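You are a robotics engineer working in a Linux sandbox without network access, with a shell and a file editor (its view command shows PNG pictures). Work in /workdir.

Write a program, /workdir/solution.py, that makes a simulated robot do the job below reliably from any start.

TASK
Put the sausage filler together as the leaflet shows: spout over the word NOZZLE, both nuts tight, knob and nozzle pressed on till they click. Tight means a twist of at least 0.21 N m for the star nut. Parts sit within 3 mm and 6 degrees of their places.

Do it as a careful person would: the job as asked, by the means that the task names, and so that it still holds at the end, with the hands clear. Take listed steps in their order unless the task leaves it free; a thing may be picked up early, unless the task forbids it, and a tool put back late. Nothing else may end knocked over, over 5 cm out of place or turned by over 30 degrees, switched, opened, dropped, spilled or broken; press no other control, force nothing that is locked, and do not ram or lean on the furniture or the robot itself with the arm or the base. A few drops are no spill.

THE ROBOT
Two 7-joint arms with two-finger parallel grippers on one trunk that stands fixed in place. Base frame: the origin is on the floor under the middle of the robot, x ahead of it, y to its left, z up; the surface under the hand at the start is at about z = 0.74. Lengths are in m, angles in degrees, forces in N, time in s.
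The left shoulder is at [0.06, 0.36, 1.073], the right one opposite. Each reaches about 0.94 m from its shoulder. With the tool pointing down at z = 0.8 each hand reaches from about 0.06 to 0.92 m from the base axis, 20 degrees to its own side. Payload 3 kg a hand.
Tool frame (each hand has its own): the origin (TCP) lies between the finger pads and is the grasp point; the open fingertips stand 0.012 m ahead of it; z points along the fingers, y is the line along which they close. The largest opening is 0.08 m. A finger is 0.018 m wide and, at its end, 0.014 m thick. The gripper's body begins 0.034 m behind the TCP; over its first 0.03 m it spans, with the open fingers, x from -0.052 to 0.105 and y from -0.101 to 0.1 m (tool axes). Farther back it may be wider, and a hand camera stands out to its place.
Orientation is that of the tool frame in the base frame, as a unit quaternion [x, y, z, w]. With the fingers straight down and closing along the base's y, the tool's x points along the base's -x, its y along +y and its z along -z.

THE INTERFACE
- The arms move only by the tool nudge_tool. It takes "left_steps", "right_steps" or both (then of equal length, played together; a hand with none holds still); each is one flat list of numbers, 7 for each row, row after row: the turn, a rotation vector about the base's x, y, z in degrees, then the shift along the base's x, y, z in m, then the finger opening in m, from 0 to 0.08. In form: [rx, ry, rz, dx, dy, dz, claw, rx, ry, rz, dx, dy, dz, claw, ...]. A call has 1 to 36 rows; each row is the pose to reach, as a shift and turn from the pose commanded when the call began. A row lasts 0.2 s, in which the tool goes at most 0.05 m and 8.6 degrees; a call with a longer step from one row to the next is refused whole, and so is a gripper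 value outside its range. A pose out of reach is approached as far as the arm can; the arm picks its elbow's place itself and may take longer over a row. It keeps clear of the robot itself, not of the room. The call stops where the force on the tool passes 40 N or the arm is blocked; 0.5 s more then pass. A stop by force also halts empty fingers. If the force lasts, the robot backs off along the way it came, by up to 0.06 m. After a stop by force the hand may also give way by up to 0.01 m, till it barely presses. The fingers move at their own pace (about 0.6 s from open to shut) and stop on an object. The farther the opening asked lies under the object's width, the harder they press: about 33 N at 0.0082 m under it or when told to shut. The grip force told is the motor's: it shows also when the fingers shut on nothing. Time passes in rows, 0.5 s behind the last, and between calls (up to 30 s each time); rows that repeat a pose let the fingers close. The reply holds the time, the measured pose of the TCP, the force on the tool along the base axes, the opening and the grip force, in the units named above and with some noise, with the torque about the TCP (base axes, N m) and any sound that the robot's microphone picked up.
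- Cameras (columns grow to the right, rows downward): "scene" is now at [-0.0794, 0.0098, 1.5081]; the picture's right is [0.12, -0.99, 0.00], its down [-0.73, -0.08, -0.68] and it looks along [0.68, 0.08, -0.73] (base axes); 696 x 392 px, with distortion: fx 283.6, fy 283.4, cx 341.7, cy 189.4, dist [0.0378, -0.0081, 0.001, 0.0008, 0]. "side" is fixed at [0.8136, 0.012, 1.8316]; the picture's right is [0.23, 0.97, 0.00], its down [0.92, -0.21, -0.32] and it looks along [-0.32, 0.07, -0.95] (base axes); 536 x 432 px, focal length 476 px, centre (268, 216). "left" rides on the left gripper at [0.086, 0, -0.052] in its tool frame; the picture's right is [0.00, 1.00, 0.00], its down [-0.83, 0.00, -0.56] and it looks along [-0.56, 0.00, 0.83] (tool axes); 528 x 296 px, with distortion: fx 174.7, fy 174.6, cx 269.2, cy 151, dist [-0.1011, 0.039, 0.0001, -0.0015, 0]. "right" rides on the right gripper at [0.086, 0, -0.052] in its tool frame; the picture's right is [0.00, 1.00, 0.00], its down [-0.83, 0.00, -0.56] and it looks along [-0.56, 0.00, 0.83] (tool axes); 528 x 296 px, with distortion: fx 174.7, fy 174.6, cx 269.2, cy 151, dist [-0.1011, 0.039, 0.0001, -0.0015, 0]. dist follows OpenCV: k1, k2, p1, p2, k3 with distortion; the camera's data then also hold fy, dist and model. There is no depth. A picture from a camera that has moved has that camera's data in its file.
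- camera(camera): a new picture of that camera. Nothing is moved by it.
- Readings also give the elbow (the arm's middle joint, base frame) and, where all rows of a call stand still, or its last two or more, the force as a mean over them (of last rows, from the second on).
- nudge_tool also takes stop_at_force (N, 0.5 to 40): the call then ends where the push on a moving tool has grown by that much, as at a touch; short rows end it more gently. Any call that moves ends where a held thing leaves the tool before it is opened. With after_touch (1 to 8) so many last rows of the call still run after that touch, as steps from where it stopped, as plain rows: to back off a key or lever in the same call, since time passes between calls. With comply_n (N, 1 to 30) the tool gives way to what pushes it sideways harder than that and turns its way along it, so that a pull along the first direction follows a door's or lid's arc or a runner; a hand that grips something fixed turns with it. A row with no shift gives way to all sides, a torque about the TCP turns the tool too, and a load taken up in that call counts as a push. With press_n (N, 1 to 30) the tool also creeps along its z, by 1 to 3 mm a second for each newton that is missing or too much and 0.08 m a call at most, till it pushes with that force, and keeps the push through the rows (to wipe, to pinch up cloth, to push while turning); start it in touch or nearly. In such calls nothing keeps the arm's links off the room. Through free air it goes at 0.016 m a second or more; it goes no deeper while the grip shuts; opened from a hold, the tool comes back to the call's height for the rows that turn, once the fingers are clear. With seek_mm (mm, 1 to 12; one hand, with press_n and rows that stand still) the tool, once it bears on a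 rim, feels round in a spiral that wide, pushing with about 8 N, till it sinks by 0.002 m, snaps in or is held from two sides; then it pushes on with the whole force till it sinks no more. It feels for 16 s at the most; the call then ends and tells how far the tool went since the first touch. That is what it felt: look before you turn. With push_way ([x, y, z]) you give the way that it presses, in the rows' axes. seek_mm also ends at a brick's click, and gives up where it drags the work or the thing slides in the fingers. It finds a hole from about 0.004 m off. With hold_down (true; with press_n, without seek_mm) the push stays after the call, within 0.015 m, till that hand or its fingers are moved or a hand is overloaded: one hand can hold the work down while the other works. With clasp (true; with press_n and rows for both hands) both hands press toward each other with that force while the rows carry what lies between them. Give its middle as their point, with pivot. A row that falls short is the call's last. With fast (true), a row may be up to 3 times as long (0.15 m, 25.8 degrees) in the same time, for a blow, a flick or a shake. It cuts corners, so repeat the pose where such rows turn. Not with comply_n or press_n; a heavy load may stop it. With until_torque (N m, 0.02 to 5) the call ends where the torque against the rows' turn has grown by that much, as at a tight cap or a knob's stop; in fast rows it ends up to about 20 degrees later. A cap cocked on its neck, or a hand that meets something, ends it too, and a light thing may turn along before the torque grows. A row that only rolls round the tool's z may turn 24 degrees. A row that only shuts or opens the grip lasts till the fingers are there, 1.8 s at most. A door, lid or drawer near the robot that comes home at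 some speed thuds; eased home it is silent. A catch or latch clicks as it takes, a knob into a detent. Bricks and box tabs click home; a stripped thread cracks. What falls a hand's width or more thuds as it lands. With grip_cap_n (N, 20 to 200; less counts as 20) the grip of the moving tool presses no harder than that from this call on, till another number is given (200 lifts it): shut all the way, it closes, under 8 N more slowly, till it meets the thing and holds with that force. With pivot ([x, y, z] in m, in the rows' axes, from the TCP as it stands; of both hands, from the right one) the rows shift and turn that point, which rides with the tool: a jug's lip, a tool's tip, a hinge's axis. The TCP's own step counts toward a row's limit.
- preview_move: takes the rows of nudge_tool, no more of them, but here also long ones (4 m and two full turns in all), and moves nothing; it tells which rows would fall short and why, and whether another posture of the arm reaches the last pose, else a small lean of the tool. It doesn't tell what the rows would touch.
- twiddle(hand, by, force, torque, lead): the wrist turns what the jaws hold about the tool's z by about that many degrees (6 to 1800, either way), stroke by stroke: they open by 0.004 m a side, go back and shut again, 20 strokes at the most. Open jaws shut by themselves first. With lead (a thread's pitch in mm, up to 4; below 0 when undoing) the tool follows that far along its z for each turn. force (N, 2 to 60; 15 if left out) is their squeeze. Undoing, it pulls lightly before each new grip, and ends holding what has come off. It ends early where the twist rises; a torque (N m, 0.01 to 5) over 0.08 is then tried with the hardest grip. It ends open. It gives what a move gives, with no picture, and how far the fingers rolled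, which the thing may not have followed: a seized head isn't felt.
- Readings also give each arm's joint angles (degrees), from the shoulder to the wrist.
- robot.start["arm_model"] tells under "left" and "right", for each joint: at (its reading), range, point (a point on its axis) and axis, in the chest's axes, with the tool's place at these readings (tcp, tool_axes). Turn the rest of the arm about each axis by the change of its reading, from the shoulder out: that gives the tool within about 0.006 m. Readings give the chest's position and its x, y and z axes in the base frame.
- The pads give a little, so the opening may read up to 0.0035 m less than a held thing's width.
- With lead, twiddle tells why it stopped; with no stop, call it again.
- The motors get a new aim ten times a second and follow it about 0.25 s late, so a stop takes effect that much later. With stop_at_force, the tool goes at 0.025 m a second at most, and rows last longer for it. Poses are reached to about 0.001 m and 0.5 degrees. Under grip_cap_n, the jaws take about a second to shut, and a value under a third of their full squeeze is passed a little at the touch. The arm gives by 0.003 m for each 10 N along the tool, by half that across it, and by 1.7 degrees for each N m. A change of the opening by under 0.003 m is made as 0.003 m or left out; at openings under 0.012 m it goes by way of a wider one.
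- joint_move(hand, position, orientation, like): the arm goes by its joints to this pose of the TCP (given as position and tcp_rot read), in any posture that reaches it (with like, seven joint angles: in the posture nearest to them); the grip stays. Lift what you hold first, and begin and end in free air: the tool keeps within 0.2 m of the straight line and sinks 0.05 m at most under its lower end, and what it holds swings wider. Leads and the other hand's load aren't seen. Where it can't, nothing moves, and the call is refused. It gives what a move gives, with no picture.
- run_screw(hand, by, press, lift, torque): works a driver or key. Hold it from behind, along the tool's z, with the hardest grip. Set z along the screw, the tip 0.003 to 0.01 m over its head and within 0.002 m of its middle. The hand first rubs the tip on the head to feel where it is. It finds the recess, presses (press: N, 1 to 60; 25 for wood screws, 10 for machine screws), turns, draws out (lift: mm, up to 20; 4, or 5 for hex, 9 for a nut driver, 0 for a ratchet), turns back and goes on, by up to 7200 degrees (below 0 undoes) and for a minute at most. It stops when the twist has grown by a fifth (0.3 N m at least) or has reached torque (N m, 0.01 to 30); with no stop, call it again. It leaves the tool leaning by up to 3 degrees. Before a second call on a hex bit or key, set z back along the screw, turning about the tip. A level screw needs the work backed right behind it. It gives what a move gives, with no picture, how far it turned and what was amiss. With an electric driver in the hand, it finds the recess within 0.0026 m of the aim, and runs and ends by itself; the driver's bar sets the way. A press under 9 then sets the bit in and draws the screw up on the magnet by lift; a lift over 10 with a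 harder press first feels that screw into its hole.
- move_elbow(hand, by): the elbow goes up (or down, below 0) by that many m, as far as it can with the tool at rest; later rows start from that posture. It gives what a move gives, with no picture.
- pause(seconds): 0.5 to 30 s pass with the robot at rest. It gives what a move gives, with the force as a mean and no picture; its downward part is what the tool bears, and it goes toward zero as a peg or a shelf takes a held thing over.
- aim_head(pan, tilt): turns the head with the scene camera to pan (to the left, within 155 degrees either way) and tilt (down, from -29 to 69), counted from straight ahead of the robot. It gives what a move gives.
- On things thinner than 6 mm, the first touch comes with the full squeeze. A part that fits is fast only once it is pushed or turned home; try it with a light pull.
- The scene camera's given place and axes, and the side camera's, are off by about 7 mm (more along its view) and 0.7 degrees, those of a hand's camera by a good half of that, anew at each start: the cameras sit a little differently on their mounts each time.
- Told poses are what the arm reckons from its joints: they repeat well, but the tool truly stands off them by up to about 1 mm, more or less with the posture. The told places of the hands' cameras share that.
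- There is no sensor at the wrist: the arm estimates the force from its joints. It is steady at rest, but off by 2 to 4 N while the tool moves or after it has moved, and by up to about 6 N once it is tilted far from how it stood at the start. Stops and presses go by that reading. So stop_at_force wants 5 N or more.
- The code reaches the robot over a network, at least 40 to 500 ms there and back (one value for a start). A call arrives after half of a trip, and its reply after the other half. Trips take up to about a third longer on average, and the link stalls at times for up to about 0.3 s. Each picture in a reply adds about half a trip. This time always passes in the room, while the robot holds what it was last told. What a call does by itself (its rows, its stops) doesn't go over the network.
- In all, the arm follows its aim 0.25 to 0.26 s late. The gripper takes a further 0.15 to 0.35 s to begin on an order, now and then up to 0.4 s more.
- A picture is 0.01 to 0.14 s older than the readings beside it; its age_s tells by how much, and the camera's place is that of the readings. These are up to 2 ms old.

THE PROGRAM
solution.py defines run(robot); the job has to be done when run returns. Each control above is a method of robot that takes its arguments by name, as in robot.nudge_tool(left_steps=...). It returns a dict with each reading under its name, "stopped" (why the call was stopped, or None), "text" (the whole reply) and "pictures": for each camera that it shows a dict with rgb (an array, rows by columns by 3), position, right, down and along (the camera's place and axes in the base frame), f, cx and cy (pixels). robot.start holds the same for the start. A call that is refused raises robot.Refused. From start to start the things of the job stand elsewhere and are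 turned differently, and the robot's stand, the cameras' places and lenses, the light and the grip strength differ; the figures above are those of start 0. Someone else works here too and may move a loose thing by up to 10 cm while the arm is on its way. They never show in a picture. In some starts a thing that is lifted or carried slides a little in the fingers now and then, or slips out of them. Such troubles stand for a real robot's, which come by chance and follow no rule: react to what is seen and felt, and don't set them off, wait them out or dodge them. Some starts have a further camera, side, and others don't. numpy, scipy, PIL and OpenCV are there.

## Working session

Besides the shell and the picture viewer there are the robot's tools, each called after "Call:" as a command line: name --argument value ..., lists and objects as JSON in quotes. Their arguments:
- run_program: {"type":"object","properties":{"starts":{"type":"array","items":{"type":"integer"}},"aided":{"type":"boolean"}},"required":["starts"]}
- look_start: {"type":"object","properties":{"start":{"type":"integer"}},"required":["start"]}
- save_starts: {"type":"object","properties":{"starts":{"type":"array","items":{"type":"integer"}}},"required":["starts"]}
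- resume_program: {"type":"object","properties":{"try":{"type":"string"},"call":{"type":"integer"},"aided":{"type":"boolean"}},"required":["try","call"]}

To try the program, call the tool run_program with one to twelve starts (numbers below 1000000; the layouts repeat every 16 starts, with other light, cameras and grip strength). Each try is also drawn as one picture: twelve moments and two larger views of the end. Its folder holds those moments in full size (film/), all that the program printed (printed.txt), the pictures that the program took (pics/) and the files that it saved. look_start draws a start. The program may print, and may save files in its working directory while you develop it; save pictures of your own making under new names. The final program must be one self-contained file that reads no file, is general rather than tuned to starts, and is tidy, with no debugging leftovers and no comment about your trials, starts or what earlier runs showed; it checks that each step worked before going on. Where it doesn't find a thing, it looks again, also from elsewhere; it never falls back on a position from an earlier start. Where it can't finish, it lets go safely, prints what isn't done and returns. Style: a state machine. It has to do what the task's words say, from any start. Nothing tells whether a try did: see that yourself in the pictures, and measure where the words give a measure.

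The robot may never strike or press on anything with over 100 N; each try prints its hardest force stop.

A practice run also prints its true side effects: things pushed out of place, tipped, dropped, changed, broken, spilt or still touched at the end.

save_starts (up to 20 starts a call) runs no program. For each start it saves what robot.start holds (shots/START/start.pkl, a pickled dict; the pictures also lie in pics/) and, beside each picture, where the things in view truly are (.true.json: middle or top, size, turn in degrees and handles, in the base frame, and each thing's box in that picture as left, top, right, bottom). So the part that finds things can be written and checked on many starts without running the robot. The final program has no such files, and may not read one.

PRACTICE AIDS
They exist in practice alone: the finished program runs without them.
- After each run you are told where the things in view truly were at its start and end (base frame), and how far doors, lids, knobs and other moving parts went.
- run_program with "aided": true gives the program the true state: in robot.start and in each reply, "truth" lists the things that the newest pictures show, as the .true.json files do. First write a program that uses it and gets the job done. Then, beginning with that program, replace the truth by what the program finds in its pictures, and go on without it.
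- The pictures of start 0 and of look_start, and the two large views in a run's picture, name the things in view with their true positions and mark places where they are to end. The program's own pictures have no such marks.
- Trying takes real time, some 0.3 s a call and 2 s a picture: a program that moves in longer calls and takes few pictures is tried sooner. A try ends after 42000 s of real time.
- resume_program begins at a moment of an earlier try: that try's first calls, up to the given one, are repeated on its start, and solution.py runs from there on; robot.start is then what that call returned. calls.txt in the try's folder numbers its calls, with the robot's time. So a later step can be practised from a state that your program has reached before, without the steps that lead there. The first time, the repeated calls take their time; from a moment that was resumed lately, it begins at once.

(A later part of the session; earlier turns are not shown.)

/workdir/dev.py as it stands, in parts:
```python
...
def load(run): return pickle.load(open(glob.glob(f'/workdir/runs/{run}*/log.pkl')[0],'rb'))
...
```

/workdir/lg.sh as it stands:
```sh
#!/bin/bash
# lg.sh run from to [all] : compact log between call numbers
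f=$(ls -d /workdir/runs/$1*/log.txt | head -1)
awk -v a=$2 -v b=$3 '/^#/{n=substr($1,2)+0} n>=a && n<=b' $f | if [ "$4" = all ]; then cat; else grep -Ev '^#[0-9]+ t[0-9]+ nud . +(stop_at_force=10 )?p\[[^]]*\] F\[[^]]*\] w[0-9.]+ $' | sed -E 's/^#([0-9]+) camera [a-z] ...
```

```bash
cd /workdir && python3 sm.py 024 | cut -c1-2200
```

```text
024_start2 SEARCH:bush SEARCH:nozzle | 0:head/l room50 L(0.31 z-1.4 yaw1.6) PINCH | 1:ring/l room32 L(0.30 z6.3) | 2:barrel/l room22 L(0.18 z-0.7) | 3:plunger/l room50 lean15 L(0.28 z-0.7) | 4:bar/r room26 L(0.23 z-0.1) | 5:bush/r/relay room5 SET_DOWN !!there is no place for the bush RECOVER SET_DOWN !!there is no place for the bush RECOVER SET_DOWN !!there is no place for the bush RECOVER <thud> SEARCH:bush | 5:bush/r/relay room23 lean52 SET_DOWN SEARCH:bush | 5:bush/r room22 L(0.26 z0.3) | 6:nut/r room47 seek L(0.37 z6.3) SCREW | 7:nut/r room17 oor#434 !!row 1 steps farther than a row can; nothing moved RECOVER oor#438 oor#439 oor#440 !!steps must be a list of 7 to 252 entries RECOVER oor#444 oor#445 oor#446 !!steps must be a list of 7 to 252 entries RECOVER oor#448 oor#450 oor#451 oor#452 !!steps must be a list of 7 to 252 entries RECOVER oor#454 oor#456 oor#457 oor#458 !!steps must be a list of 7 to 252 entries RECOVER oor#460 oor#462 oor#463 oor#464 oor#465 L(0.43 z2.2) SCREW oor#466 oor#467 oor#468 oor#469 !!the right hand can't reach that far RECOVER oor#471 oor#473 oor#474 oor#475 oor#476 L(0.36 z2.5) SCREW oor#477 oor#478 oor#479 oor#480 !!the right hand can't reach that far RECOVER oor#482 oor#484 oor#485 oor#486 oor#487 L(0.45 z2.4) SCREW oor#488 oor#489 oor#490 oor#491 !!the right hand can't reach that far RECOVER oor#493 oor#495 oor#496 oor#497 oor#498 L(0.42 z2.7) SCREW oor#499 oor#500 oor#501 oor#502 !!the right hand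 can't reach that far RECOVER oor#504 oor#506 oor#507 oor#508 oor#509 L(0.42 z3.) SCREW oor#510 oor#511 oor#512 oor#513 !!the right hand can't reach that far RECOVER oor#515 oor#517 oor#518 oor#519 oor#520 L(0.42 z3.4) SCREW oor#521 oor#522 oor#523 oor#524 !!the right hand can't reach that far RECOVER GIVE_UP oor#526 oor#527 !!steps must be a list of 7 to 252 entries
024_start3 SEARCH:nozzle | 0:head/l room25 !!the head slipped out of the fingers RECOVER SEARCH:head | 0:head/l room45 !!the left hand has no free way RECOVER SET_DOWN SEARCH:head | 0:head/r room50 L(0.28 z-0.8 yaw1.8) PINCH | 1:ring/l room50 L(0.29 z3.6) | 2:barrel/l room50 !!the barrel slipped out of the fingers RECOVER SEARCH:barrel !!the left hand has no free way RECOVER SEARCH:barrel !!the left hand has no free way RECOVER SEARCH:barrel !!the left hand has no free way RECOVER SEARCH:barrel !!the left hand has no free way RECOVER SEARCH:barrel !!the left hand has no free way RECOVER SEARCH:barrel !!the left hand has no free way RECOVER SEARCH:barrel !!the left hand has no free way RECOVER SEARCH:barrel !!the left hand has no free way RECOVER SEARCH:barrel !!the left hand has no free way RECOVER SEARCH:barrel !!the left hand has no free way RECOVER GIVE_UP
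024_start4 SEARCH:nozzle DRAG:nozzle SEARCH:nozzle | 0:head/l/relay room22 SET_DOWN SEARCH:head | 0:head/l room21 L(0.30 z0.4 yaw1.2) PINCH | 1:ring/l room39 L(0.40 z1.4) | 2:barrel/l room27 L(0.19 z-0.6) | 3:plunger/l room50 L(0.28 z-2.4) | 3:plunger/r room33 !!the right hand met something RECOVER SET_DOWN SEARCH:stand SEARCH:plunger FORCE#328 !!the left hand met something RECOVER SEARCH:stand SEARCH:plunger FORCE#364 !!the left hand met something RECOVER SEARCH:stand SEARCH:plunger FORCE#400 !!the left hand met something RECOVER SEARCH:stand SEARCH:plunger FORCE#436 !!the left hand met something RECOVER SEARCH:stand SEARCH:plunger FORCE#472 !!the left hand met something RECOVER SEARCH:stand SEARCH:plunger FORCE#507 !!the left hand met something RECOVER SEARCH:stand SEARCH:plunger FORCE#544 !!the left hand met something RECOVER SEARCH:stand SEARCH:plunger FORCE#580 !!the left hand met something RECOVER SEARCH:stand SEARCH:plunger FORCE#619 !!the left hand met something RECOVER SEARCH:stand SEARCH:plunger FORCE#657 !!the left hand met something RECOVER GIVE_UP
024_start5 SEARCH:nut SEARCH:nozzle | 0:head/r room50 L(0.34 z-0.8 yaw-1.6) PINCH | 1:ring/l room39 L(0.32 z0.6) | 2:barrel/l room50 L(0.19 z-0.7) | 3:plunger/r room50 L(0.29 z-0.7) | 4:bar/r room50 L(0.24 z-1.) | 5:bush/r room12 L(0.32 z0.8) | 6:nut/r/relay room26 lean31 oor#283 oor#284 !!the right hand can't reach that far RECOVER SEARCH:nut | 6:nut/l/relay room26 lean31 oor#297 oor#298 !!the left hand can't reach that far RECOVER oor#300 SEARCH:nut | 6:nut/l/relay room33 lean52 oor#313 oor#314 !!the left hand can't reach that far RECOVER SEARCH:nut | 6:nut/l/relay room17 SET_DOWN SEARCH:nut | 6:nut/r room33 seek L(0.34 z5.6) SCREW | 7:nut/r room17 seek L(0.33 z6.6) SCREW | 8:knob/r room50 <snap> L(0.33 z-0.7) |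 9:nozzle/r/relay room8 SET_DOWN SEARCH:nozzle | 9:nozzle/l room24 lean34 seek <snap> L(0.43 z1.2) REVIEW L(0.39 z-0.4) L(0.40 z0.1) L(0.32 z-0.6) L(0.51 z0.5)
024_start6 SEARCH:head SEARCH:barrel SEARCH:bar SEARCH:nut SEARCH:nozzle | 0:head/l room50 L(0.27 z-0.2 yaw-0.3) PINCH | 1:ring/l room49 L(0.30 z1.) | 2:barrel/l/relay room50 lean31 SET_DOWN SEARCH:barrel | 2:barrel/l room22 L(0.19 z-0.6) | 3:plunger/l room50 L(0.25 z91.) PRESS L(0.26 z-0.1) | 4:bar/r/relay room19 SET_DOWN SEARCH:bar | 4:bar/r/relay room47 lean9 SET_DOWN SEARCH:bar | 4:bar/l room25 lean8 !!the left hand has no free way RECOVER SEARCH:bar | 4:bar/l room25 lean9 !!the left hand has no free way RECOVER SEARCH:bar | 4:bar/l room25 lean8 !!the left hand has no free way RECOVER SEARCH:bar | 4:bar/l room25 lean9 !!the left hand has no free way RECOVER SEARCH:bar | 4:bar/l room25 lean8 !!the left hand has no free way RECOVER SEARCH:bar | 4:bar/l room25 lean9 !!the left hand has no free way RECOVER SEARCH:bar | 4:bar/l room25 lean9 !!the left hand has no free way RECOVER SEARCH:bar | 4:bar/l room25 lean9 !!the left hand has no free way RECOVER SEARCH:bar | 4:bar/l room25 lean9 !!the left hand has no free way RECOVER SEARCH:bar | 4:bar/l room25 lean9 !!the left hand has no free way RECOVER SEARCH:bar | 4:bar/l room25 lean9 !!the left hand has no free way RECOVER GIVE_UP
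024_start7 SEARCH:head SEARCH:barrel SEARCH:bar SEARCH:knob SEARCH:nozzle | 0:head/l/relay room21 SET_DOWN SEARCH:head | 0:head/l room45 !!the head slipped out of the fingers RECOVER SEARCH:head | 0:head/l room47 lean4 <thud> !!the head slipped out of the fingers RECOVER SEARCH:head | 0:head/l room28 !!the fingers didn't shut on the head RECOVER SEARCH:head | 0:head/r room50 seek L(0.29 z1. yaw-0.5) PINCH | 1:ring/l room38 FORCE#264 !!the fingers didn't shut on the ring RECOVER SEARCH:ring | 1:ring/l room16 !!the ring slipped out of the fingers RECOVER SEARCH:ring SEARCH:ring SEARCH:ring GIVE_UP
```

```bash
cd /workdir && ./lg.sh 024_start5 272 316 all | cut -c1-250; awk '$1>=279 && $1<=315' runs/024_start5/joints.txt
```

```text
#272 t508 nud r press_n=22.0 p[545.8 -70.4 941.8] F[-3.4, -2.7, 21.9] w0.0264 
#273 t510 nud r p[545.6 -70.5 941.9] F[-1.2, -0.7, 3.9] w0.0264 
#274 camera right [81]
 load 0.58 [-1.2 -0.1 28.] ax[0.005 0. -1.] yaw165.2 err[2. 1. -0.] tilt0/0
#275 t512 nud r p[545.5 -70.7 941.5] F[-1.6, -0.7, 1.1] w0.0392 
#276 t514 nud r sf=12 p[544.9 -70.8 986.4] F[-1.5, -0.3, -2.1] w0.0392 
== CHECK step5 bush
#277 camera right [82]
#278 t518 nud r p[575.2 -53.3 1035.8] F[-2.1, 0.3, 1.1] w0.0792 
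#279 camera right [83]
#280 t522 nud r p[553.4 -85. 1039.6] F[-1.0, 0.0, -0.8] w0.0792 
#281 camera right [84]
 stand True [0.54, 0.54] [546.5 -69.3 751.9] yaw0.1 err[2. 1. 1.] tilt0/0 tyaw0.0
 locate bush 0.32 off [-0.3 0.5 0.8] ax[-0.007 -0.017 1.] yaw75.5 3
 check PLAN err[2. 0. -1.] tilt0/0
== PLAN step6 after call 281
== PICK step6 nut right direct=False cost11.1 room26 lean31 w31
#282 t540 nud r p[307. -307.2 1129.5] F[-0.2, 0.5, -0.7] w0.0502 
#283 t541 nud r p[307.8 -306.3 1120.8] F[-0.8, 0.5, -1.0] w0.0502 right hand out of reach, approached as far as the arm can: row 1 (row 1: joint 2, 4 at its end (1 is at the shoulder); short
#284 t542 nud r p[308.8 -306.7 1118.8] F[-0.9, 1.6, 0.2] w0.0502 right hand out of reach, approached as far as the arm can: row 1 (row 1: joint 2, 4 at its end (1 is at the shoulder); short 
!! SETBACK the right hand can't reach that far
== RECOVER step6 nut
#285 t544 nud r p[308.7 -306.7 1118.9] F[-0.9, 1.5, 0.2] w0.0622 
#286 t546 nud r sf=15 p[308.4 -306.8 1163.8] F[-2.3, 0.2, -3.0] w0.0622 
== PLAN step6 after call 286
== SEARCH step6 nut
#287 t550 nud r p[343.3 -289.6 1164.2] F[-1.0, -1.4, 0.9] w0.08 
#288 t555 nud r p[343. -289.5 873.6] F[-0.5, -0.4, 0.9] w0.08 
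#289 camera right [85]
#290 t560 nud r p[353.3 -376. 991.3] F[-1.9, 2.3, 0.4] w0.08 
#291 camera right [86]
#292 t563 nud r p[393.4 -306.9 991.3] F[-0.2, -1.0, 0.1] w0.08 
#293 camera right [87]
 closely nut True 0.35 [324.1 -306. 747.4] ax[-0.889 -0.026 0.456] yaw-40.3 err[2. 0. -1.] tilt63/58
== PLAN step6 after call 293
== PICK step6 nut left direct=False cost11.5 room26 lean31 w31
#294 t582 nud r p[576.8 -529.3 1070.9] F[0.1, 0.8, 0.8] w0.08 
#295 t584 nud r p[619.3 -580. 1069.7] F[-1.0, 1.4, 1.1] w0.08 
#296 t590 nud l p[365.7 -143.4 1070.] F[1.6, 0.0, 2.3] w0.0496 
#297 t591 nud l p[316.1 -287.8 1069.8] F[0.8, 0.4, 1.0] w0.0496 left hand out of reach, approached as far as the arm can: row 5 (row 5: the arm would meet the other arm; short by 0.02 m and 
#298 t592 nud l p[315.9 -287.8 1069.7] F[1.4, 0.4, 0.5] w0.0496 left hand out of reach, approached as far as the arm can: row 1 (row 1: the arm would meet the other arm; short by 0.021 m and
!! SETBACK the left hand can't reach that far
== RECOVER step6 nut
#299 t594 nud l p[315.9 -287.8 1069.8] F[1.5, 0.4, 0.5] w0.0616 
#300 t595 nud l sf=15 p[315.9 -287.8 1069.8] F[1.4, 0.5, 0.6] w0.0616 left hand out of reach, approached as far as the arm can: row 1 (row 1: the arm would meet the other arm; short by 0.005
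== PLAN step6 after call 300
== SEARCH step6 nut
#301 t601 nud l p[573.3 446.4 1070.8] F[-0.4, -0.2, 1.1] w0.0616 
#302 t602 nud l p[620.5 579.3 1069.7] F[2.8, 0.3, 1.4] w0.0616 
#303 t606 nud r p[343.4 -289.9 1070.4] F[-1.5, -0.1, 0.2] w0.08 
#304 t610 nud r p[343.6 -289.5 873.1] F[-2.2, 0.8, 1.9] w0.08 
#305 camera right [88]
#306 t614 nud r p[353.9 -375.4 991.2] F[-2.0, 1.7, 0.0] w0.08 
#307 camera right [89]
#308 t618 nud r p[393.7 -306.7 991.7] F[0.7, -1.0, -0.4] w0.08 
#309 camera right [90]
 closely nut True 0.34 [324.2 -306.1 748.] ax[-0.889 -0.029 0.458] yaw-42.6 err[2. 0. -0.] tilt63/58
== PLAN step6 after call 309
== PICK step6 nut left direct=False cost11.7 room33 lean52 w31
#310 t638 nud r p[576.9 -529.4 1071.1] F[-0.8, 0.8, -0.8] w0.08 
#311 t640 nud r p[619.4 -579.7 1068.8] F[-0.7, 0.9, 1.2] w0.08 
#312 t646 nud l p[362.7 -149.3 1069.6] F[1.5, 1.1, 2.1] w0.0496 
#313 t648 nud l p[324.2 -258.4 1069.2] F[1.6, 0.7, 1.9] w0.0496 left hand out of reach, approached as far as the arm can: row 4 (row 4: the arm would meet the other arm; short by 0.018 m and
#314 t648 nud l p[324.6 -258. 1069.3] F[1.5, 0.7, 1.9] w0.0496 left hand out of reach, approached as far as the arm can: row 1 (row 1: the arm would meet the other arm; short by 0.026 m and 
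!! SETBACK the left hand can't reach that far
== RECOVER step6 nut
#315 t650 nud l p[324.5 -258. 1069.4] F[1.6, 0.7, 1.9] w0.0616 
#316 t652 nud l sf=15 p[324.9 -257.7 1114.9] F[1.5, 0.0, 0.5] w0.0616 
== PLAN step6 after call 316
== SEARCH step6 nut
280 r [ 0.553 -0.085  1.04 ] [ 15   5  16 117  -8  58 -86] [ 0.16 -0.31  1.38]
282 r [ 0.307 -0.307  1.13 ] [-17 -94  25 174  34  70 -18] [-0.24 -0.23  1.13]
283 r [ 0.308 -0.306  1.121] [-26 -99  31 174  44  76 -25] [-0.21 -0.18  1.1 ]
284 r [ 0.309 -0.307  1.119] [-26 -99  31 174  45  76 -26] [-0.21 -0.18  1.09]
285 r [ 0.309 -0.307  1.119] [-26 -99  31 174  45  76 -26] [-0.21 -0.18  1.09]
286 r [ 0.308 -0.307  1.164] [-26 -93  25 167  38  76 -24] [-0.21 -0.19  1.13]
287 r [ 0.343 -0.29   1.164] [-38 -42  43 131   9 108 -38] [-0.04 -0.22  1.35]
288 r [ 0.343 -0.29   0.874] [-56 -15  76 156  10  58 -21] [ 0.09 -0.26  1.38]
290 r [ 0.353 -0.376  0.991] [ -15  -46   17  171   10   51 -130] [-0.1  -0.29  1.35]
292 r [ 0.393 -0.307  0.991] [   3  -35    7  166    5   44 -174] [-0.05 -0.36  1.38]
294 r [ 0.577 -0.529  1.071] [-31  -1  12 120   1  60 -52] [ 0.13 -0.38  1.39]
295 r [ 0.619 -0.58   1.07 ] [-31   9  10 107  -2  64 -21] [ 0.18 -0.41  1.37]
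296 l [ 0.366 -0.143  1.07 ] [ 36   3  29 119 -32  52 -63] [0.11 0.28 1.38]
297 l [ 0.316 -0.288  1.07 ] [ 49  26  32  90 -47  69 -78] [0.16 0.18 1.32]
298 l [ 0.316 -0.288  1.07 ] [ 49  26  32  90 -47  69 -78] [0.16 0.18 1.32]
299 l [ 0.316 -0.288  1.07 ] [ 49  26  32  90 -47  69 -78] [0.16 0.18 1.32]
300 l [ 0.316 -0.288  1.07 ] [ 49  26  32  90 -47  69 -78] [0.16 0.18 1.32]
301 l [0.573 0.446 1.071] [  8  -7 -17 128  -2  55 -35] [0.1  0.38 1.4 ]
302 l [0.62  0.579 1.07 ] [  0  10 -23 107   4  64 -24] [0.19 0.39 1.37]
303 r [ 0.343 -0.29   1.07 ] [-13 -29  28 143   3  92 -22] [-0.02 -0.3   1.38]
304 r [ 0.344 -0.29   0.873] [-16  -5  34 156  -4  58 -10] [ 0.11 -0.33  1.39]
306 r [ 0.354 -0.375  0.991] [   0  -44   -2  171   -7   51 -117] [-0.1  -0.36  1.36]
308 r [ 0.394 -0.307  0.992] [  20  -35  -12  165  -10   45 -163] [-0.04 -0.41  1.38]
310 r [ 0.577 -0.529  1.071] [ -9  -1  -9 120   0  60 -52] [ 0.13 -0.38  1.39]
311 r [ 0.619 -0.58   1.069] [-10  10 -12 107   2  64 -23] [ 0.19 -0.4   1.37]
312 l [ 0.363 -0.149  1.07 ] [ 34   4  35 121 -56  54 -44] [0.11 0.27 1.38]
313 l [ 0.324 -0.258  1.069] [ 46  23  38 100 -68  72 -59] [0.15 0.19 1.34]
314 l [ 0.325 -0.258  1.069] [ 45  23  38 100 -68  72 -59] [0.15 0.2  1.34]
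315 l [ 0.324 -0.258  1.069] [ 45  23  38 100 -68  72 -59] [0.15 0.2  1.34]
```

```bash
cd /workdir && ./lg.sh 024_start2 420 440 all | cut -c1-250; awk '$1>=420 && $1<=440' runs/024_start2/joints.txt; python3 - <<'P'
import pickle,numpy as np
s=pickle.load(open('shots/0/start.pkl','rb'))
np.set_printoptions(precision=4,suppress=True)
print(s['arm_model'].keys())
for side in ('left','right'):
    for k,v in s['arm_model'][side].items(): print(side,k,np.array(v).tolist())
P
```

```text
#420 t900 nud r p[495.1 -16.3 990.4] F[0.2, 0.2, 1.1] w0.0301 
#421 t901 nud r sf=10 p[495.4 -14.8 973.6] F[-0.7, 1.2, 0.4] w0.0301 
#422 t902 nud r sf=10 p[495.3 -15.8 973.7] F[-0.7, 1.3, 0.1] w0.0301 
#423 camera right [123]
 load 0.59 [-0.8 0.1 23.3] ax[0.003 -0. -1.] yaw-126.2 err[0. -2. 0.] tilt0/0
 stand True [0.57, 0.57] [494.8 -71.1 751.6] yaw0.2 err[-0. -1. 1.] tilt0/0 tyaw0.0
 stand True [0.51, 0.51] [494.9 -71.2 751.6] yaw0.2 err[-0. -1. 1.] tilt0/0 tyaw0.0
 base [494.9 -71.2 751.6] yaw0.2
#424 t905 nud r sf=10 p[495. -15.6 968.3] F[-0.7, -0.1, -0.1] w0.0301 
#425 t906 nud r sf=10 p[493.8 -15.3 967.1] F[0.0, -0.3, 1.2] w0.0301 
#426 camera right [124]
 load 0.56 [-1. 0.1 23.4] ax[0.005 -0.001 -1.] yaw-126.0 err[1. -1. -1.] tilt0/0
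 stand True [0.55, 0.55] [494.7 -71.1 751.6] yaw0.2 err[-0. -1. 1.] tilt0/0 tyaw0.0
 stand True [0.52, 0.52] [494.8 -71.2 751.7] yaw0.2 err[-0. -1. 1.] tilt0/0 tyaw0.0
 base [494.8 -71.2 751.7] yaw0.2
== INSERT step7 nut
#427 t908 nud r sf=10 p[494.7 -16.2 966.8] F[-0.5, -0.7, 0.1] w0.0301 
#428 t909 nud r sf=10 p[494.8 -16.3 966.8] F[-1.1, -0.2, -0.4] w0.0301 
#429 t912 nud r sf=7.0 p[494.7 -15.3 954.8] F[-0.9, -0.3, 0.7] w0.0301 TOUCH
 left 7.8 [0. 0.5]
#430 t932 twi r by=360.0 lead=1.25 p[494.5 -13.6 953.9] F[0.4, -0.4, 1.1] w0.0471 fingers rolled: 360.0 | strokes: 3
#431 t933 nud r p[494.5 -13.6 953.9] F[0.4, -0.3, 0.9] w0.0431 
#432 t936 nud r sf=12 p[494.8 -13.1 998.8] F[0.1, 0.7, 0.2] w0.0431 
== CHECK step7 nut
#433 camera right [125]
#434 t938 nud r p[494.8 -15.6 1048.7] F[-0.6, -0.1, -0.5] w0.08 right hand out of reach, approached as far as the arm can: row 7 (row 7: joint 2, 7 at its end (1 is at the shoulder); short b
!! SETBACK row 1 steps farther than a row can; nothing moved
== RECOVER step7 nut
#435 t940 nud r p[494.8 -15.8 1049.] F[-0.7, -0.1, -0.4] w0.08 
#436 t942 nud r sf=15 p[494.7 -16. 1093.8] F[0.2, 1.0, 0.8] w0.08 
== CHECK step7 nut
#437 camera right [126]
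#438 t944 nud r p[494.9 -15.9 1093.7] F[-0.2, 1.9, 1.4] w0.08 right hand out of reach, approached as far as the arm can: row 3 (row 3: joint 2, 7 at its end (1 is at the shoulder); short by 
#439 t945 nud r p[494.3 -16.1 1093.9] F[0.1, 1.4, 0.4] w0.08 right hand out of reach, approached as far as the arm can: row 1 (row 1: joint 2, 7 at its end (1 is at the shoulder); short by 0
#440 t946 nud r p[493.2 -15.8 1094.] F[0.6, 1.7, 0.5] w0.08 right hand out of reach, approached as far as the arm can: row 3 (row 3: joint 2, 7 at its end (1 is at the shoulder); short by 0.
!! SETBACK steps must be a list of 7 to 252 entries
== RECOVER step7 nut
420 r [ 0.495 -0.016  0.99 ] [115  42 -86 120  47  66 -68] [ 0.04 -0.13  1.3 ]
421 r [ 0.495 -0.015  0.974] [113  43 -83 120  48  64 -69] [ 0.05 -0.12  1.3 ]
422 r [ 0.495 -0.016  0.974] [114  43 -84 120  48  64 -69] [ 0.05 -0.12  1.3 ]
424 r [ 0.495 -0.016  0.968] [113  42 -83 121  49  63 -70] [ 0.05 -0.12  1.3 ]
425 r [ 0.494 -0.015  0.967] [113  43 -83 121  48  64 -69] [ 0.05 -0.12  1.3 ]
427 r [ 0.495 -0.016  0.967] [113  43 -83 121  48  63 -70] [ 0.05 -0.12  1.3 ]
428 r [ 0.495 -0.016  0.967] [113  43 -83 120  48  64 -69] [ 0.05 -0.12  1.3 ]
429 r [ 0.495 -0.015  0.955] [112  44 -81 121  50  63 -70] [ 0.05 -0.12  1.29]
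430 r [ 0.494 -0.014  0.954] [112  44 -81 120  51  63 110] [ 0.05 -0.12  1.29]
431 r [ 0.494 -0.014  0.954] [112  44 -81 120  51  63 110] [ 0.05 -0.12  1.29]
432 r [ 0.495 -0.013  0.999] [115  42 -87 119  47  68 112] [ 0.04 -0.13  1.3 ]
434 r [ 0.495 -0.016  1.049] [ 102   97 -117  111   86  118  118] [ 0.06 -0.03  1.07]
435 r [ 0.495 -0.016  1.049] [ 102   97 -117  111   85  118  118] [ 0.06 -0.03  1.07]
436 r [ 0.495 -0.016  1.094] [ 101   92 -120  107   81  120  118] [ 0.07 -0.04  1.1 ]
438 r [ 0.495 -0.016  1.094] [  98   96 -123  107   85  123  119] [ 0.08 -0.03  1.08]
439 r [ 0.494 -0.016  1.094] [  97   98 -125  107   86  126  119] [ 0.09 -0.04  1.07]
440 r [ 0.493 -0.016  1.094] [  97   98 -125  107   86  126  119] [ 0.09 -0.04  1.07]
dict_keys(['left', 'right'])
left at [18.21, -5.92, 4.76, 127.26, 0.6, 58.72, 22.63]
left range [[-164.0, 164.0], [-99.0, 99.0], [-164.0, 164.0], [6.0, 174.0], [-164.0, 164.0], [-33.0, 179.0], [-209.0, 119.0]]
left point [[0.06, 0.36, 0.0], [0.06, 0.36, 0.0], [0.0291, 0.3702, 0.3143], [0.1046, 0.3381, 0.3228], [0.4465, 0.1946, 0.1934], [0.4465, 0.1946, 0.1934], [0.5276, 0.1607, 0.0863]]
left axis [[0.0, 0.0, -1.0], [0.3125, 0.9499, 0.0], [0.0979, -0.0322, -0.9947], [0.3898, 0.9209, 0.0085], [-0.7881, 0.3288, 0.5204], [0.3848, 0.923, -0.0005], [0.0015, -0.0001, 1.0]]
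left slides [False, False, False, False, False, False, False]
left tcp [0.5275, 0.1607, -0.0137]
left tool_axes [[-1.0, 0.0, 0.0015], [0.0, 1.0, 0.0001], [-0.0015, 0.0001, -1.0]]
right at [4.4, -5.38, 5.0, 121.99, 0.52, 63.39, 9.11]
right range [[-164.0, 164.0], [-99.0, 99.0], [-164.0, 164.0], [6.0, 174.0], [-164.0, 164.0], [-33.0, 179.0], [-209.0, 119.0]]
right point [[0.06, -0.36, 0.0], [0.06, -0.36, 0.0], [0.0304, -0.3623, 0.3146], [0.1115, -0.3488, 0.3223], [0.4868, -0.2877, 0.224], [0.4868, -0.2877, 0.224], [0.5736, -0.2737, 0.1169]]
right axis [[0.0, 0.0, 1.0], [-0.0767, 0.9971, 0.0], [-0.0935, -0.0072, 0.9956], [-0.163, 0.9866, -0.0082], [0.8826, 0.1421, -0.4482], [-0.159, 0.9873, -0.0001], [-0.0003, -0.0002, -1.0]]
right slides [False, False, False, False, False, False, False]
right tcp [0.5736, -0.2737, 0.0169]
right tool_axes [[-1.0, -0.0006, 0.0003], [-0.0006, 1.0, -0.0002], [-0.0003, -0.0002, -1.0]]
```

```bash
cd /workdir && cat dev.py && cat t18.py && grep -n "def search" -A32 src/2*.py && grep -n "def lattice" -A8 src/*.py && grep -n "def in_sight" -A14 src/*.py
```

```text
import glob,pickle,sys,time,json
exec(''.join(open(f).read() for f in sorted(glob.glob('/workdir/src/[0-9]*.py'))))
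np.set_printoptions(precision=4, suppress=True, linewidth=170)
def toolpose(r,side): return pose(r[side+'_position'],Rotation.from_quat(r[side+'_tcp_rot']).as_matrix())
def mnt(x): return pose(x[:3],Rotation.from_rotvec(x[3:]).as_matrix())
def overlay(view,items,s=4,pad=12,others=(),box=None,gamma=0.7):
    pts=[]
    for k,(sh,pl) in enumerate(items):
        p,uv,n,rim=outline_in(view,sh,pl,list(others)+[x for j,x in enumerate(items) if j!=k],500); pts.append(uv)
    al=np.vstack(pts) if pts else np.zeros((0,2))
    if box is None:
        if len(al)==0: return np.zeros((20,20,3),np.uint8)
        box=np.r_[np.maximum(al.min(0)-pad,0),np.minimum(al.max(0)+pad,view.size)].astype(int)
    x0,y0,x1,y1=box
    if s is None or s>20: s=min((s or 400)/max(x1-x0,y1-y0),8)
    im=(255*(view.rgb[y0:y1,x0:x1,::-1]/255.)**gamma).astype(np.uint8)
    im=cv2.resize(im,None,fx=s,fy=s,interpolation=cv2.INTER_CUBIC)
    for u in al:
        q=np.round((u-[x0,y0]+0.5)*s-0.5).astype(int); cv2.rectangle(im,tuple(q),tuple(q+(1 if s>2.5 else 0)),(0,255,0),-1)
    return im[::-1,::-1].copy() if view.tool is not None else im
def sheet(ims,path,width=1600):
    rows=[];cur=[]
    for im in ims:
        if cur and sum(i.shape[1] for i in cur)+im.shape[1]>width: rows.append(cur);cur=[]
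        cur.append(im)
    rows.append(cur); out=[]
    W=max(sum(i.shape[1] for i in r) for r in rows)
    for r in rows:
        h=max(i.shape[0] for i in r); a=np.hstack([cv2.copyMakeBorder(i,0,h-i.shape[0],0,0,0) for i in r]); out.append(cv2.copyMakeBorder(a,0,2,0,W-a.shape[1],0))
    cv2.imwrite(path,np.vstack(out))
def refine_profile(shape,obs,reach=2.0,sd=1.0):
    """obs: list of (view,pose,others). prints LS corrections of the profile vertices"""
    offs=np.cumsum([0]+[2*len(l.profile) for l in shape.lathes]); n=offs[-1]; H=np.eye(n)/sd**2; g=np.zeros(n); 
    for v,pl,others in obs:
        P,uv,nr,rim=outline_in(v,shape,pl,others,1500)
        if len(P)==0: continue
        m,tr=v.match(uv,nr,reach); w=tr/(1+(m/(0.5*reach))**2)*0.3
        slope=np.stack([np.sum((v.project(P+1e-4*e)-uv)*nr,1) for e in np.eye(3)],1)*1e4*MM
        loc=apply(inverse(pl),P)
        for p,sl,mm,ww in zip(loc,slope@pl[:3,:3],m,w):
            best=None
            for li,l in enumerate(shape.lathes):
                q=apply(l.back,p); sc=l.scale[int((math.atan2(q[1],q[0])+np.pi)*360/np.pi)] if not l.round else 1
                rz_=np.array([flat(q)/sc,q[2]]); a=l.profile; b=np.roll(a,-1,0)
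                s=np.clip(np.sum((rz_-a)*(b-a),1)/np.maximum(np.sum((b-a)**2,1),1e-12),0,1); d=np.linalg.norm(a+(b-a)*s[:,None]-rz_,axis=1); i=d.argmin()
                if best is None or d[i]<best[0]: best=(d[i],li,i,s[i],l.frame[:3,:3]@unit([q[0],q[1],0])*(1 if l.round else min(sc,1)),l.frame[:3,2])
            _,li,i,s,er,ez=best; J=np.zeros(n); k=len(shape.lathes[li].profile)
            for j,ws in ((i,1-s),((i+1)%k,s)): J[offs[li]+2*j]+=ws*sl@er; J[offs[li]+2*j+1]+=ws*sl@ez
            H+=ww*np.outer(J,J); g+=ww*J*mm
    d=np.linalg.solve(H,g); s=np.sqrt(np.diag(np.linalg.inv(H)))
    for li,l in enumerate(shape.lathes):
        dd=d[offs[li]:offs[li+1]].reshape(-1,2); ss=s[offs[li]:offs[li+1]].reshape(-1,2)
        print('   ',' '.join(f"({p[0]+e[0]:.1f}{'?' if q[0]>0.6*sd else ''},{p[1]+e[1]:.1f}{'?' if q[1]>0.6*sd else ''})" for p,e,q in zip(l.profile/MM,dd,ss)))
def load(run): return pickle.load(open(glob.glob(f'/workdir/runs/{run}*/log.pkl')[0],'rb'))
def V(e): return View(e['pic'],e['mount'],e['opening'])
def truths(k):
    T={}
    out=[]
    for f in sorted(glob.glob(f'/workdir/shots/{k}/pics/*.true.json')):
        for t in json.load(open(f))['things']:
            key=(t['name'],tuple(t['centre']))
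            if key not in T: T[key]=1; out.append(t)
    return out
def surveys(k):
    M,st=pickle.load(open('/workdir/tmp/surveys.pkl','rb'))[k]
    L=pickle.load(open(f'/workdir/runs/{"005" if k<8 else "012"}_start{k}/log.pkl','rb'))
    return [View(l['pic'],M[int(l['side']=='right')],l['opening']) for l in L if l['side']!='scene'],st
def ortho(vs,S,z=0.76,cell=0.002,xr=(0.25,-0.35),yr=(0.62,-0.62)):
    import warnings; warnings.simplefilter('ignore')
    x,y=np.meshgrid(np.arange(*xr,-cell),np.arange(*yr,-cell),indexing='ij'); P=np.dstack([x+S[0],y+S[1],0*x+z]); st=[]
    for v in vs:
        c=sample(v.rgb.astype(np.float32),v.project(P)); ok=v.sees(P.reshape(-1,3)).reshape(x.shape)&(np.linalg.norm(P-v.eye,axis=2)<0.5); c[~ok]=np.nan; st.append(c)
    return (255*(np.nan_to_num(np.nanmedian(st,0))/255)**0.8).astype(np.uint8)[...,::-1]
def setting(k):
    vs,st=surveys(k); T=truths(k); b=[t for t in T if 'chopping' in t['name']][0]; B=pose([*b['centre'][:2],st[2,3]])
    pts=apply(B,lattice((0.14,0.02),(0.4,0.02),(0,1)))
    for g in (vs[:6],vs[6:]):
        grey=np.median(np.vstack([v.tones(pts[v.sees(pts)]) for v in g]),0)
        for v in g: v.grey=grey.astype(np.float32)
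    sc=Scene(B,pickle.load(open("/workdir/tmp/boards.pkl","rb"))[k][1],st)
    return vs,st,B,sc,pickle.load(open('/workdir/tmp/trueposes.pkl','rb'))[k]
class FakeRobot:
    def __init__(s,k): s.start=pickle.load(open(f'/workdir/shots/{k}/start.pkl','rb'))
def true_scene(k):
    _,st=pickle.load(open('/workdir/tmp/surveys.pkl','rb'))[k]; B,Lf=pickle.load(open('/workdir/tmp/boards.pkl','rb'))[k]
    sc=Scene(B,Lf,st)
    for kind,p,a in pickle.load(open('/workdir/tmp/trueposes.pkl','rb'))[k]:
        if angle(p[:3,2],EZ)<4: p=turned(p,swing(p[:3,2],EZ),p[:3,3]); p[2,3]=B[2,3]+{'ring':0.008,'bar':0.014}.get(kind,0)
        if kind=='barrel' and angle(p[:3,2],EZ)>60 and p[0,2]>0.5: p=p@at_mm(0,0,105,turn(EX,180))
        sc.loose.append(Thing(kind,p))
        if kind in('ring','bar'): sc.fixtures.append(Thing(kind+' rests',pose([*p[:2,3],B[2,3]])))
    sc.fixtures.append(Thing('holder',st@at_mm(-150,-200)))
    return sc,Rig(FakeRobot(k))
def V(e): return View(e['pic'],e['mount'],e['opening'],e.get('grey') if e.get('grey') is not None else (0,0,0))
def things_of(e,after=True): return [(k,p) for k,p,w in (e.get('after') if after and e.get('after') else e['things']) if p is not None]
exec(open('/workdir/dev.py').read())
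def desc(P,step,p):
    if not p: return 'NONE'
    t=P.part.pose@p.grasp.pose; lean=angle(t[:3,2],-EZ); h=held_by(p.grasp)
    s=P.seating(p.arm,step,h)[1] if p.direct else P.put_down(p.arm,h,p.grasp.width,P.spots())[1]; sr=P.room(p.arm.boxes(s,p.grasp.width+0.011))[0]
    return f"{p.arm.side[0]}{'' if p.direct else '*'}{p.cost:.0f}"+(f"/r{p.room*1e3:.0f}" if p.room<0.008 else '')+(f"/s{sr*1e3:.0f}" if sr<0.008 and k==0 else '')+(f"/l{lean:.0f}>{angle(s[:3,2],-EZ):.0f}" if lean>3 else '')+(f"/t{angle((s@h)[:3,2],EZ):.0f}/w{p.grasp.width*1e3:.0f}" if not p.direct else '')
for k in map(int,sys.argv[1:]):
    t0=time.time(); sc,rig=true_scene(k); o=f'{k} '; sc0=sc; sc.loose.sort(key=lambda t:t.pose[1,3])
    for step in STEPS:
        part=[t for t in sc.loose if t.kind==step.kind][0]; P=Planner(sc,rig.arms,part); p=P.plan(step,True); o+=f"{step.kind[:4]}:{desc(P,step,p)}"
        if not p or p.room<AMPLE: P0=Planner(sc0,rig.arms,part); o+=f"[now {desc(P0,step,P0.plan(step,False))} later {desc(P,step,P.plan(step,False))}]"
        sc=sc.after([step],[part]); o+=' '
    print(o,f'{time.time()-t0:.0f}s',flush=True)
src/25_calib.py:128:def search(shape, guesses, views, shifts, others=(), most=90):
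src/25_calib.py-129-    """Each guess at its best shift, ranked by the edge strength under its outline."""
src/25_calib.py-130-    ranked = []
src/25_calib.py-131-    for place in guesses:
src/25_calib.py-132-        votes, count = np.zeros(len(shifts)), 5
src/25_calib.py-133-        for view in views:
src/25_calib.py-134-            points, _, normal, _ = outline_in(view, shape, place, others, most)
src/25_calib.py-135-            if len(points):
src/25_calib.py-136-                votes += edge_votes(view, points, normal, shifts)
src/25_calib.py-137-                count += len(points)
src/25_calib.py-138-        ranked.append((votes.max() / count, shifted(place, shifts[votes.argmax()])))
src/25_calib.py-139-    return [place for _, place in sorted(ranked, key=lambda found: -found[0])]
src/25_calib.py-140-
src/25_calib.py-141-
src/25_calib.py:19:def lattice(*spans):
src/25_calib.py-20-    """All combinations from (reach, step) spans about zero."""
src/25_calib.py-21-    axes = [np.arange(-round(reach / step), round(reach / step) + 1) * step for reach, step in spans]
src/25_calib.py-22-    return np.stack(np.meshgrid(*axes, indexing="ij"), -1).reshape(-1, len(axes))
src/25_calib.py-23-
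src/25_calib.py-24-
src/25_calib.py-25-def edge_votes(view, points, normal, shifts):
src/25_calib.py-26-    """For each shift of the points, the edge strength that they collect."""
src/25_calib.py-27-    strength = view.edge(view.project(points + shifts[:, None]), normal)
src/10_shapes.py:122:def in_sight(points, eye, others):
src/10_shapes.py-123-    """Which points none of the other (shape, pose)s hides from the eye."""
src/10_shapes.py-124-    seen = np.ones(len(points), bool)
src/10_shapes.py-125-    for shape, place in others:
src/10_shapes.py-126-        i = np.flatnonzero(seen)
src/10_shapes.py-127-        ray, to = unit(eye - points[i]), apply(place, shape.middle) - points[i]
src/10_shapes.py-128-        i = i[np.linalg.norm(np.cross(ray, to), axis=1) < shape.radius]
src/10_shapes.py-129-        if len(i):
src/10_shapes.py-130-            back = inverse(place)
src/10_shapes.py-131-            from_here, p = apply(back, eye), apply(back, points[i])
src/10_shapes.py-132-            seen[i] = ~shape.blocks(p + unit(from_here - p) * MM, from_here)
src/10_shapes.py-133-    return seen
src/10_shapes.py-134-
src/10_shapes.py-135-
src/10_shapes.py-136-class Assembly:
```

```bash
cd /workdir && for s in 2 3 4 5 6 7; do echo "--- $s"; grep -v wall runs/024_start$s/joints.txt | tr -d '[]' | awk '{j1=$6;j2=$7;j3=$8; if ((j1>75||j1<-75) && !(f[$2])) {print "wound", $0; f[$2]=1} else if (j1<60&&j1>-60&&f[$2]) {print "  back", $0; f[$2]=0}}'; done; awk '$1>=345 && $1<=421 && $2=="r"' runs/024_start2/joints.txt | awk 'NR%3==0'
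```

```text
--- 2
wound 297 r  0.354 -0.112  0.878  114  -37 -100  158 -118   12   60  0.22 -0.51  1.32
  back 349 r  0.412 -0.387  1.04   59 -60 -56 152 -48  78   5 -0.01 -0.61  1.27
wound 352 r  0.412 -0.386  0.835  76 -46 -97 158 -75  48  16  0.08 -0.61  1.29
--- 3
wound 319 l 0.603 0.296 1.043  79  16 -73 115   2  67 -65 0.16 0.26 1.37
  back 323 l 0.727 0.383 1.089  42  38 -61  81  30  84 -48 0.28 0.26 1.3 
wound 335 l 0.602 0.297 1.044  84  24 -80 115  10  68 -71 0.16 0.23 1.36
  back 340 l 0.727 0.384 1.09   44  41 -65  80  33  85 -50 0.28 0.25 1.29
wound 352 l 0.603 0.297 1.043  86  30 -84 114  17  69 -76 0.15 0.2  1.34
  back 356 l 0.728 0.385 1.088  45  43 -68  80  36  86 -52 0.28 0.25 1.28
wound 368 l 0.603 0.296 1.044  87  36 -87 114  23  71 -80 0.15 0.18 1.33
  back 373 l 0.62  0.579 1.089  48  37 -85 103  38  77 -46 0.25 0.27 1.32
--- 4
wound 596 l 0.524 0.1   1.06   76  -3 -46 123  -2  59  31 0.13 0.33 1.39
  back 598 l 0.621 0.58  1.07   39  21 -67 106  21  66 -36 0.22 0.33 1.36
wound 610 r  0.531 -0.101  1.048  76  23 -58 101  26  92  10  0.17 -0.22  1.35
  back 616 r  0.619 -0.582  1.07    5  10 -28 107   6  64 -26  0.19 -0.39  1.37
wound 617 l 0.489 0.051 1.07   81   2 -36 118 -30  71 -63 0.12 0.29 1.39
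  back 622 l 0.588 0.319 1.048  56  17 -57 106  14  85  -6 0.19 0.29 1.36
wound 635 l 0.523 0.1   1.06   91  -4 -61 123  -5  60  33 0.13 0.34 1.39
  back 638 l 0.621 0.58  1.069 -49  11  30 106  -6  64 -17 0.18 0.43 1.37
--- 5
--- 6
wound 423 r  0.621 -0.581  1.07  -85  26  73 105 -27  69  -4  0.15 -0.51  1.35
  back 424 r  0.621 -0.581  1.07    5  11 -28 106   5  64 -25  0.19 -0.39  1.37
--- 7
wound 387 l 0.522 0.151 1.057  77 -10 -51 128  -9  59  30 0.12 0.38 1.39
  back 390 l 0.62  0.581 1.07  -33  10  12 107  -3  64 -20 0.18 0.42 1.37
wound 526 r  0.523 -0.089  1.058  84  -2 -54 122  -2  59  32  0.13 -0.33  1.39
  back 529 r  0.621 -0.581  1.07    7  11 -30 106   6  65 -26  0.2  -0.39  1.37
349 r [ 0.412 -0.387  1.04 ] [ 59 -60 -56 152 -48  78   5] [-0.01 -0.61  1.27]
354 r [ 0.412 -0.386  0.8  ] [  84  -47 -106  156  -83   45   22] [ 0.11 -0.62  1.27]
358 r [ 0.411 -0.386  0.775] [  88  -49 -113  154  -88   44   24] [ 0.13 -0.62  1.25]
362 r [ 0.538 -0.151  0.99 ] [119 -39 -89 127 -45  62  -6] [ 0.23 -0.49  1.32]
366 r [ 0.494 -0.124  0.973] [118 -38 -86 133 -45  59   0] [ 0.22 -0.49  1.33]
371 r [ 0.495 -0.126  0.966] [119 -38 -88 133 -46  58   0] [ 0.22 -0.49  1.32]
374 r [ 0.494 -0.127  0.954] [120 -37 -90 134 -46  57   0] [ 0.23 -0.48  1.32]
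378 r [ 0.495 -0.126  0.954] [121 -35 -90 134 -43  55 -22] [ 0.22 -0.47  1.33]
382 r [ 0.495 -0.09   1.045] [ 151  -24 -103  111  -41   92  -28] [ 0.22 -0.36  1.36]
387 r [ 0.494 -0.126  0.993] [118 -47 -82 131 -51  68 -79] [ 0.24 -0.52  1.3 ]
391 r [ 0.495 -0.127  0.954] [121 -47 -89 133 -54  63 -78] [ 0.25 -0.51  1.29]
396 r [ 0.495 -0.127  0.951] [121 -42 -90 133 -52  60 -67] [ 0.24 -0.5   1.31]
400 r [ 0.495 -0.126  0.948] [122 -39 -91 134 -48  57 -49] [ 0.23 -0.49  1.32]
404 r [ 0.494 -0.126  0.987] [ 132   11 -105  135   14   49   56] [ 0.09 -0.28  1.39]
408 r [ 0.349 -0.212  0.835] [132  44 -86 162  76  46 -73] [-0.03 -0.14  1.3 ]
413 r [ 0.349 -0.212  0.8  ] [123  44 -75 160  84  42 -77] [ 0.   -0.12  1.29]
416 r [ 0.348 -0.213  0.815] [127  43 -80 162  80  43 -75] [-0.01 -0.13  1.29]
421 r [ 0.495 -0.015  0.974] [113  43 -83 120  48  64 -69] [ 0.05 -0.12  1.3 ]
```

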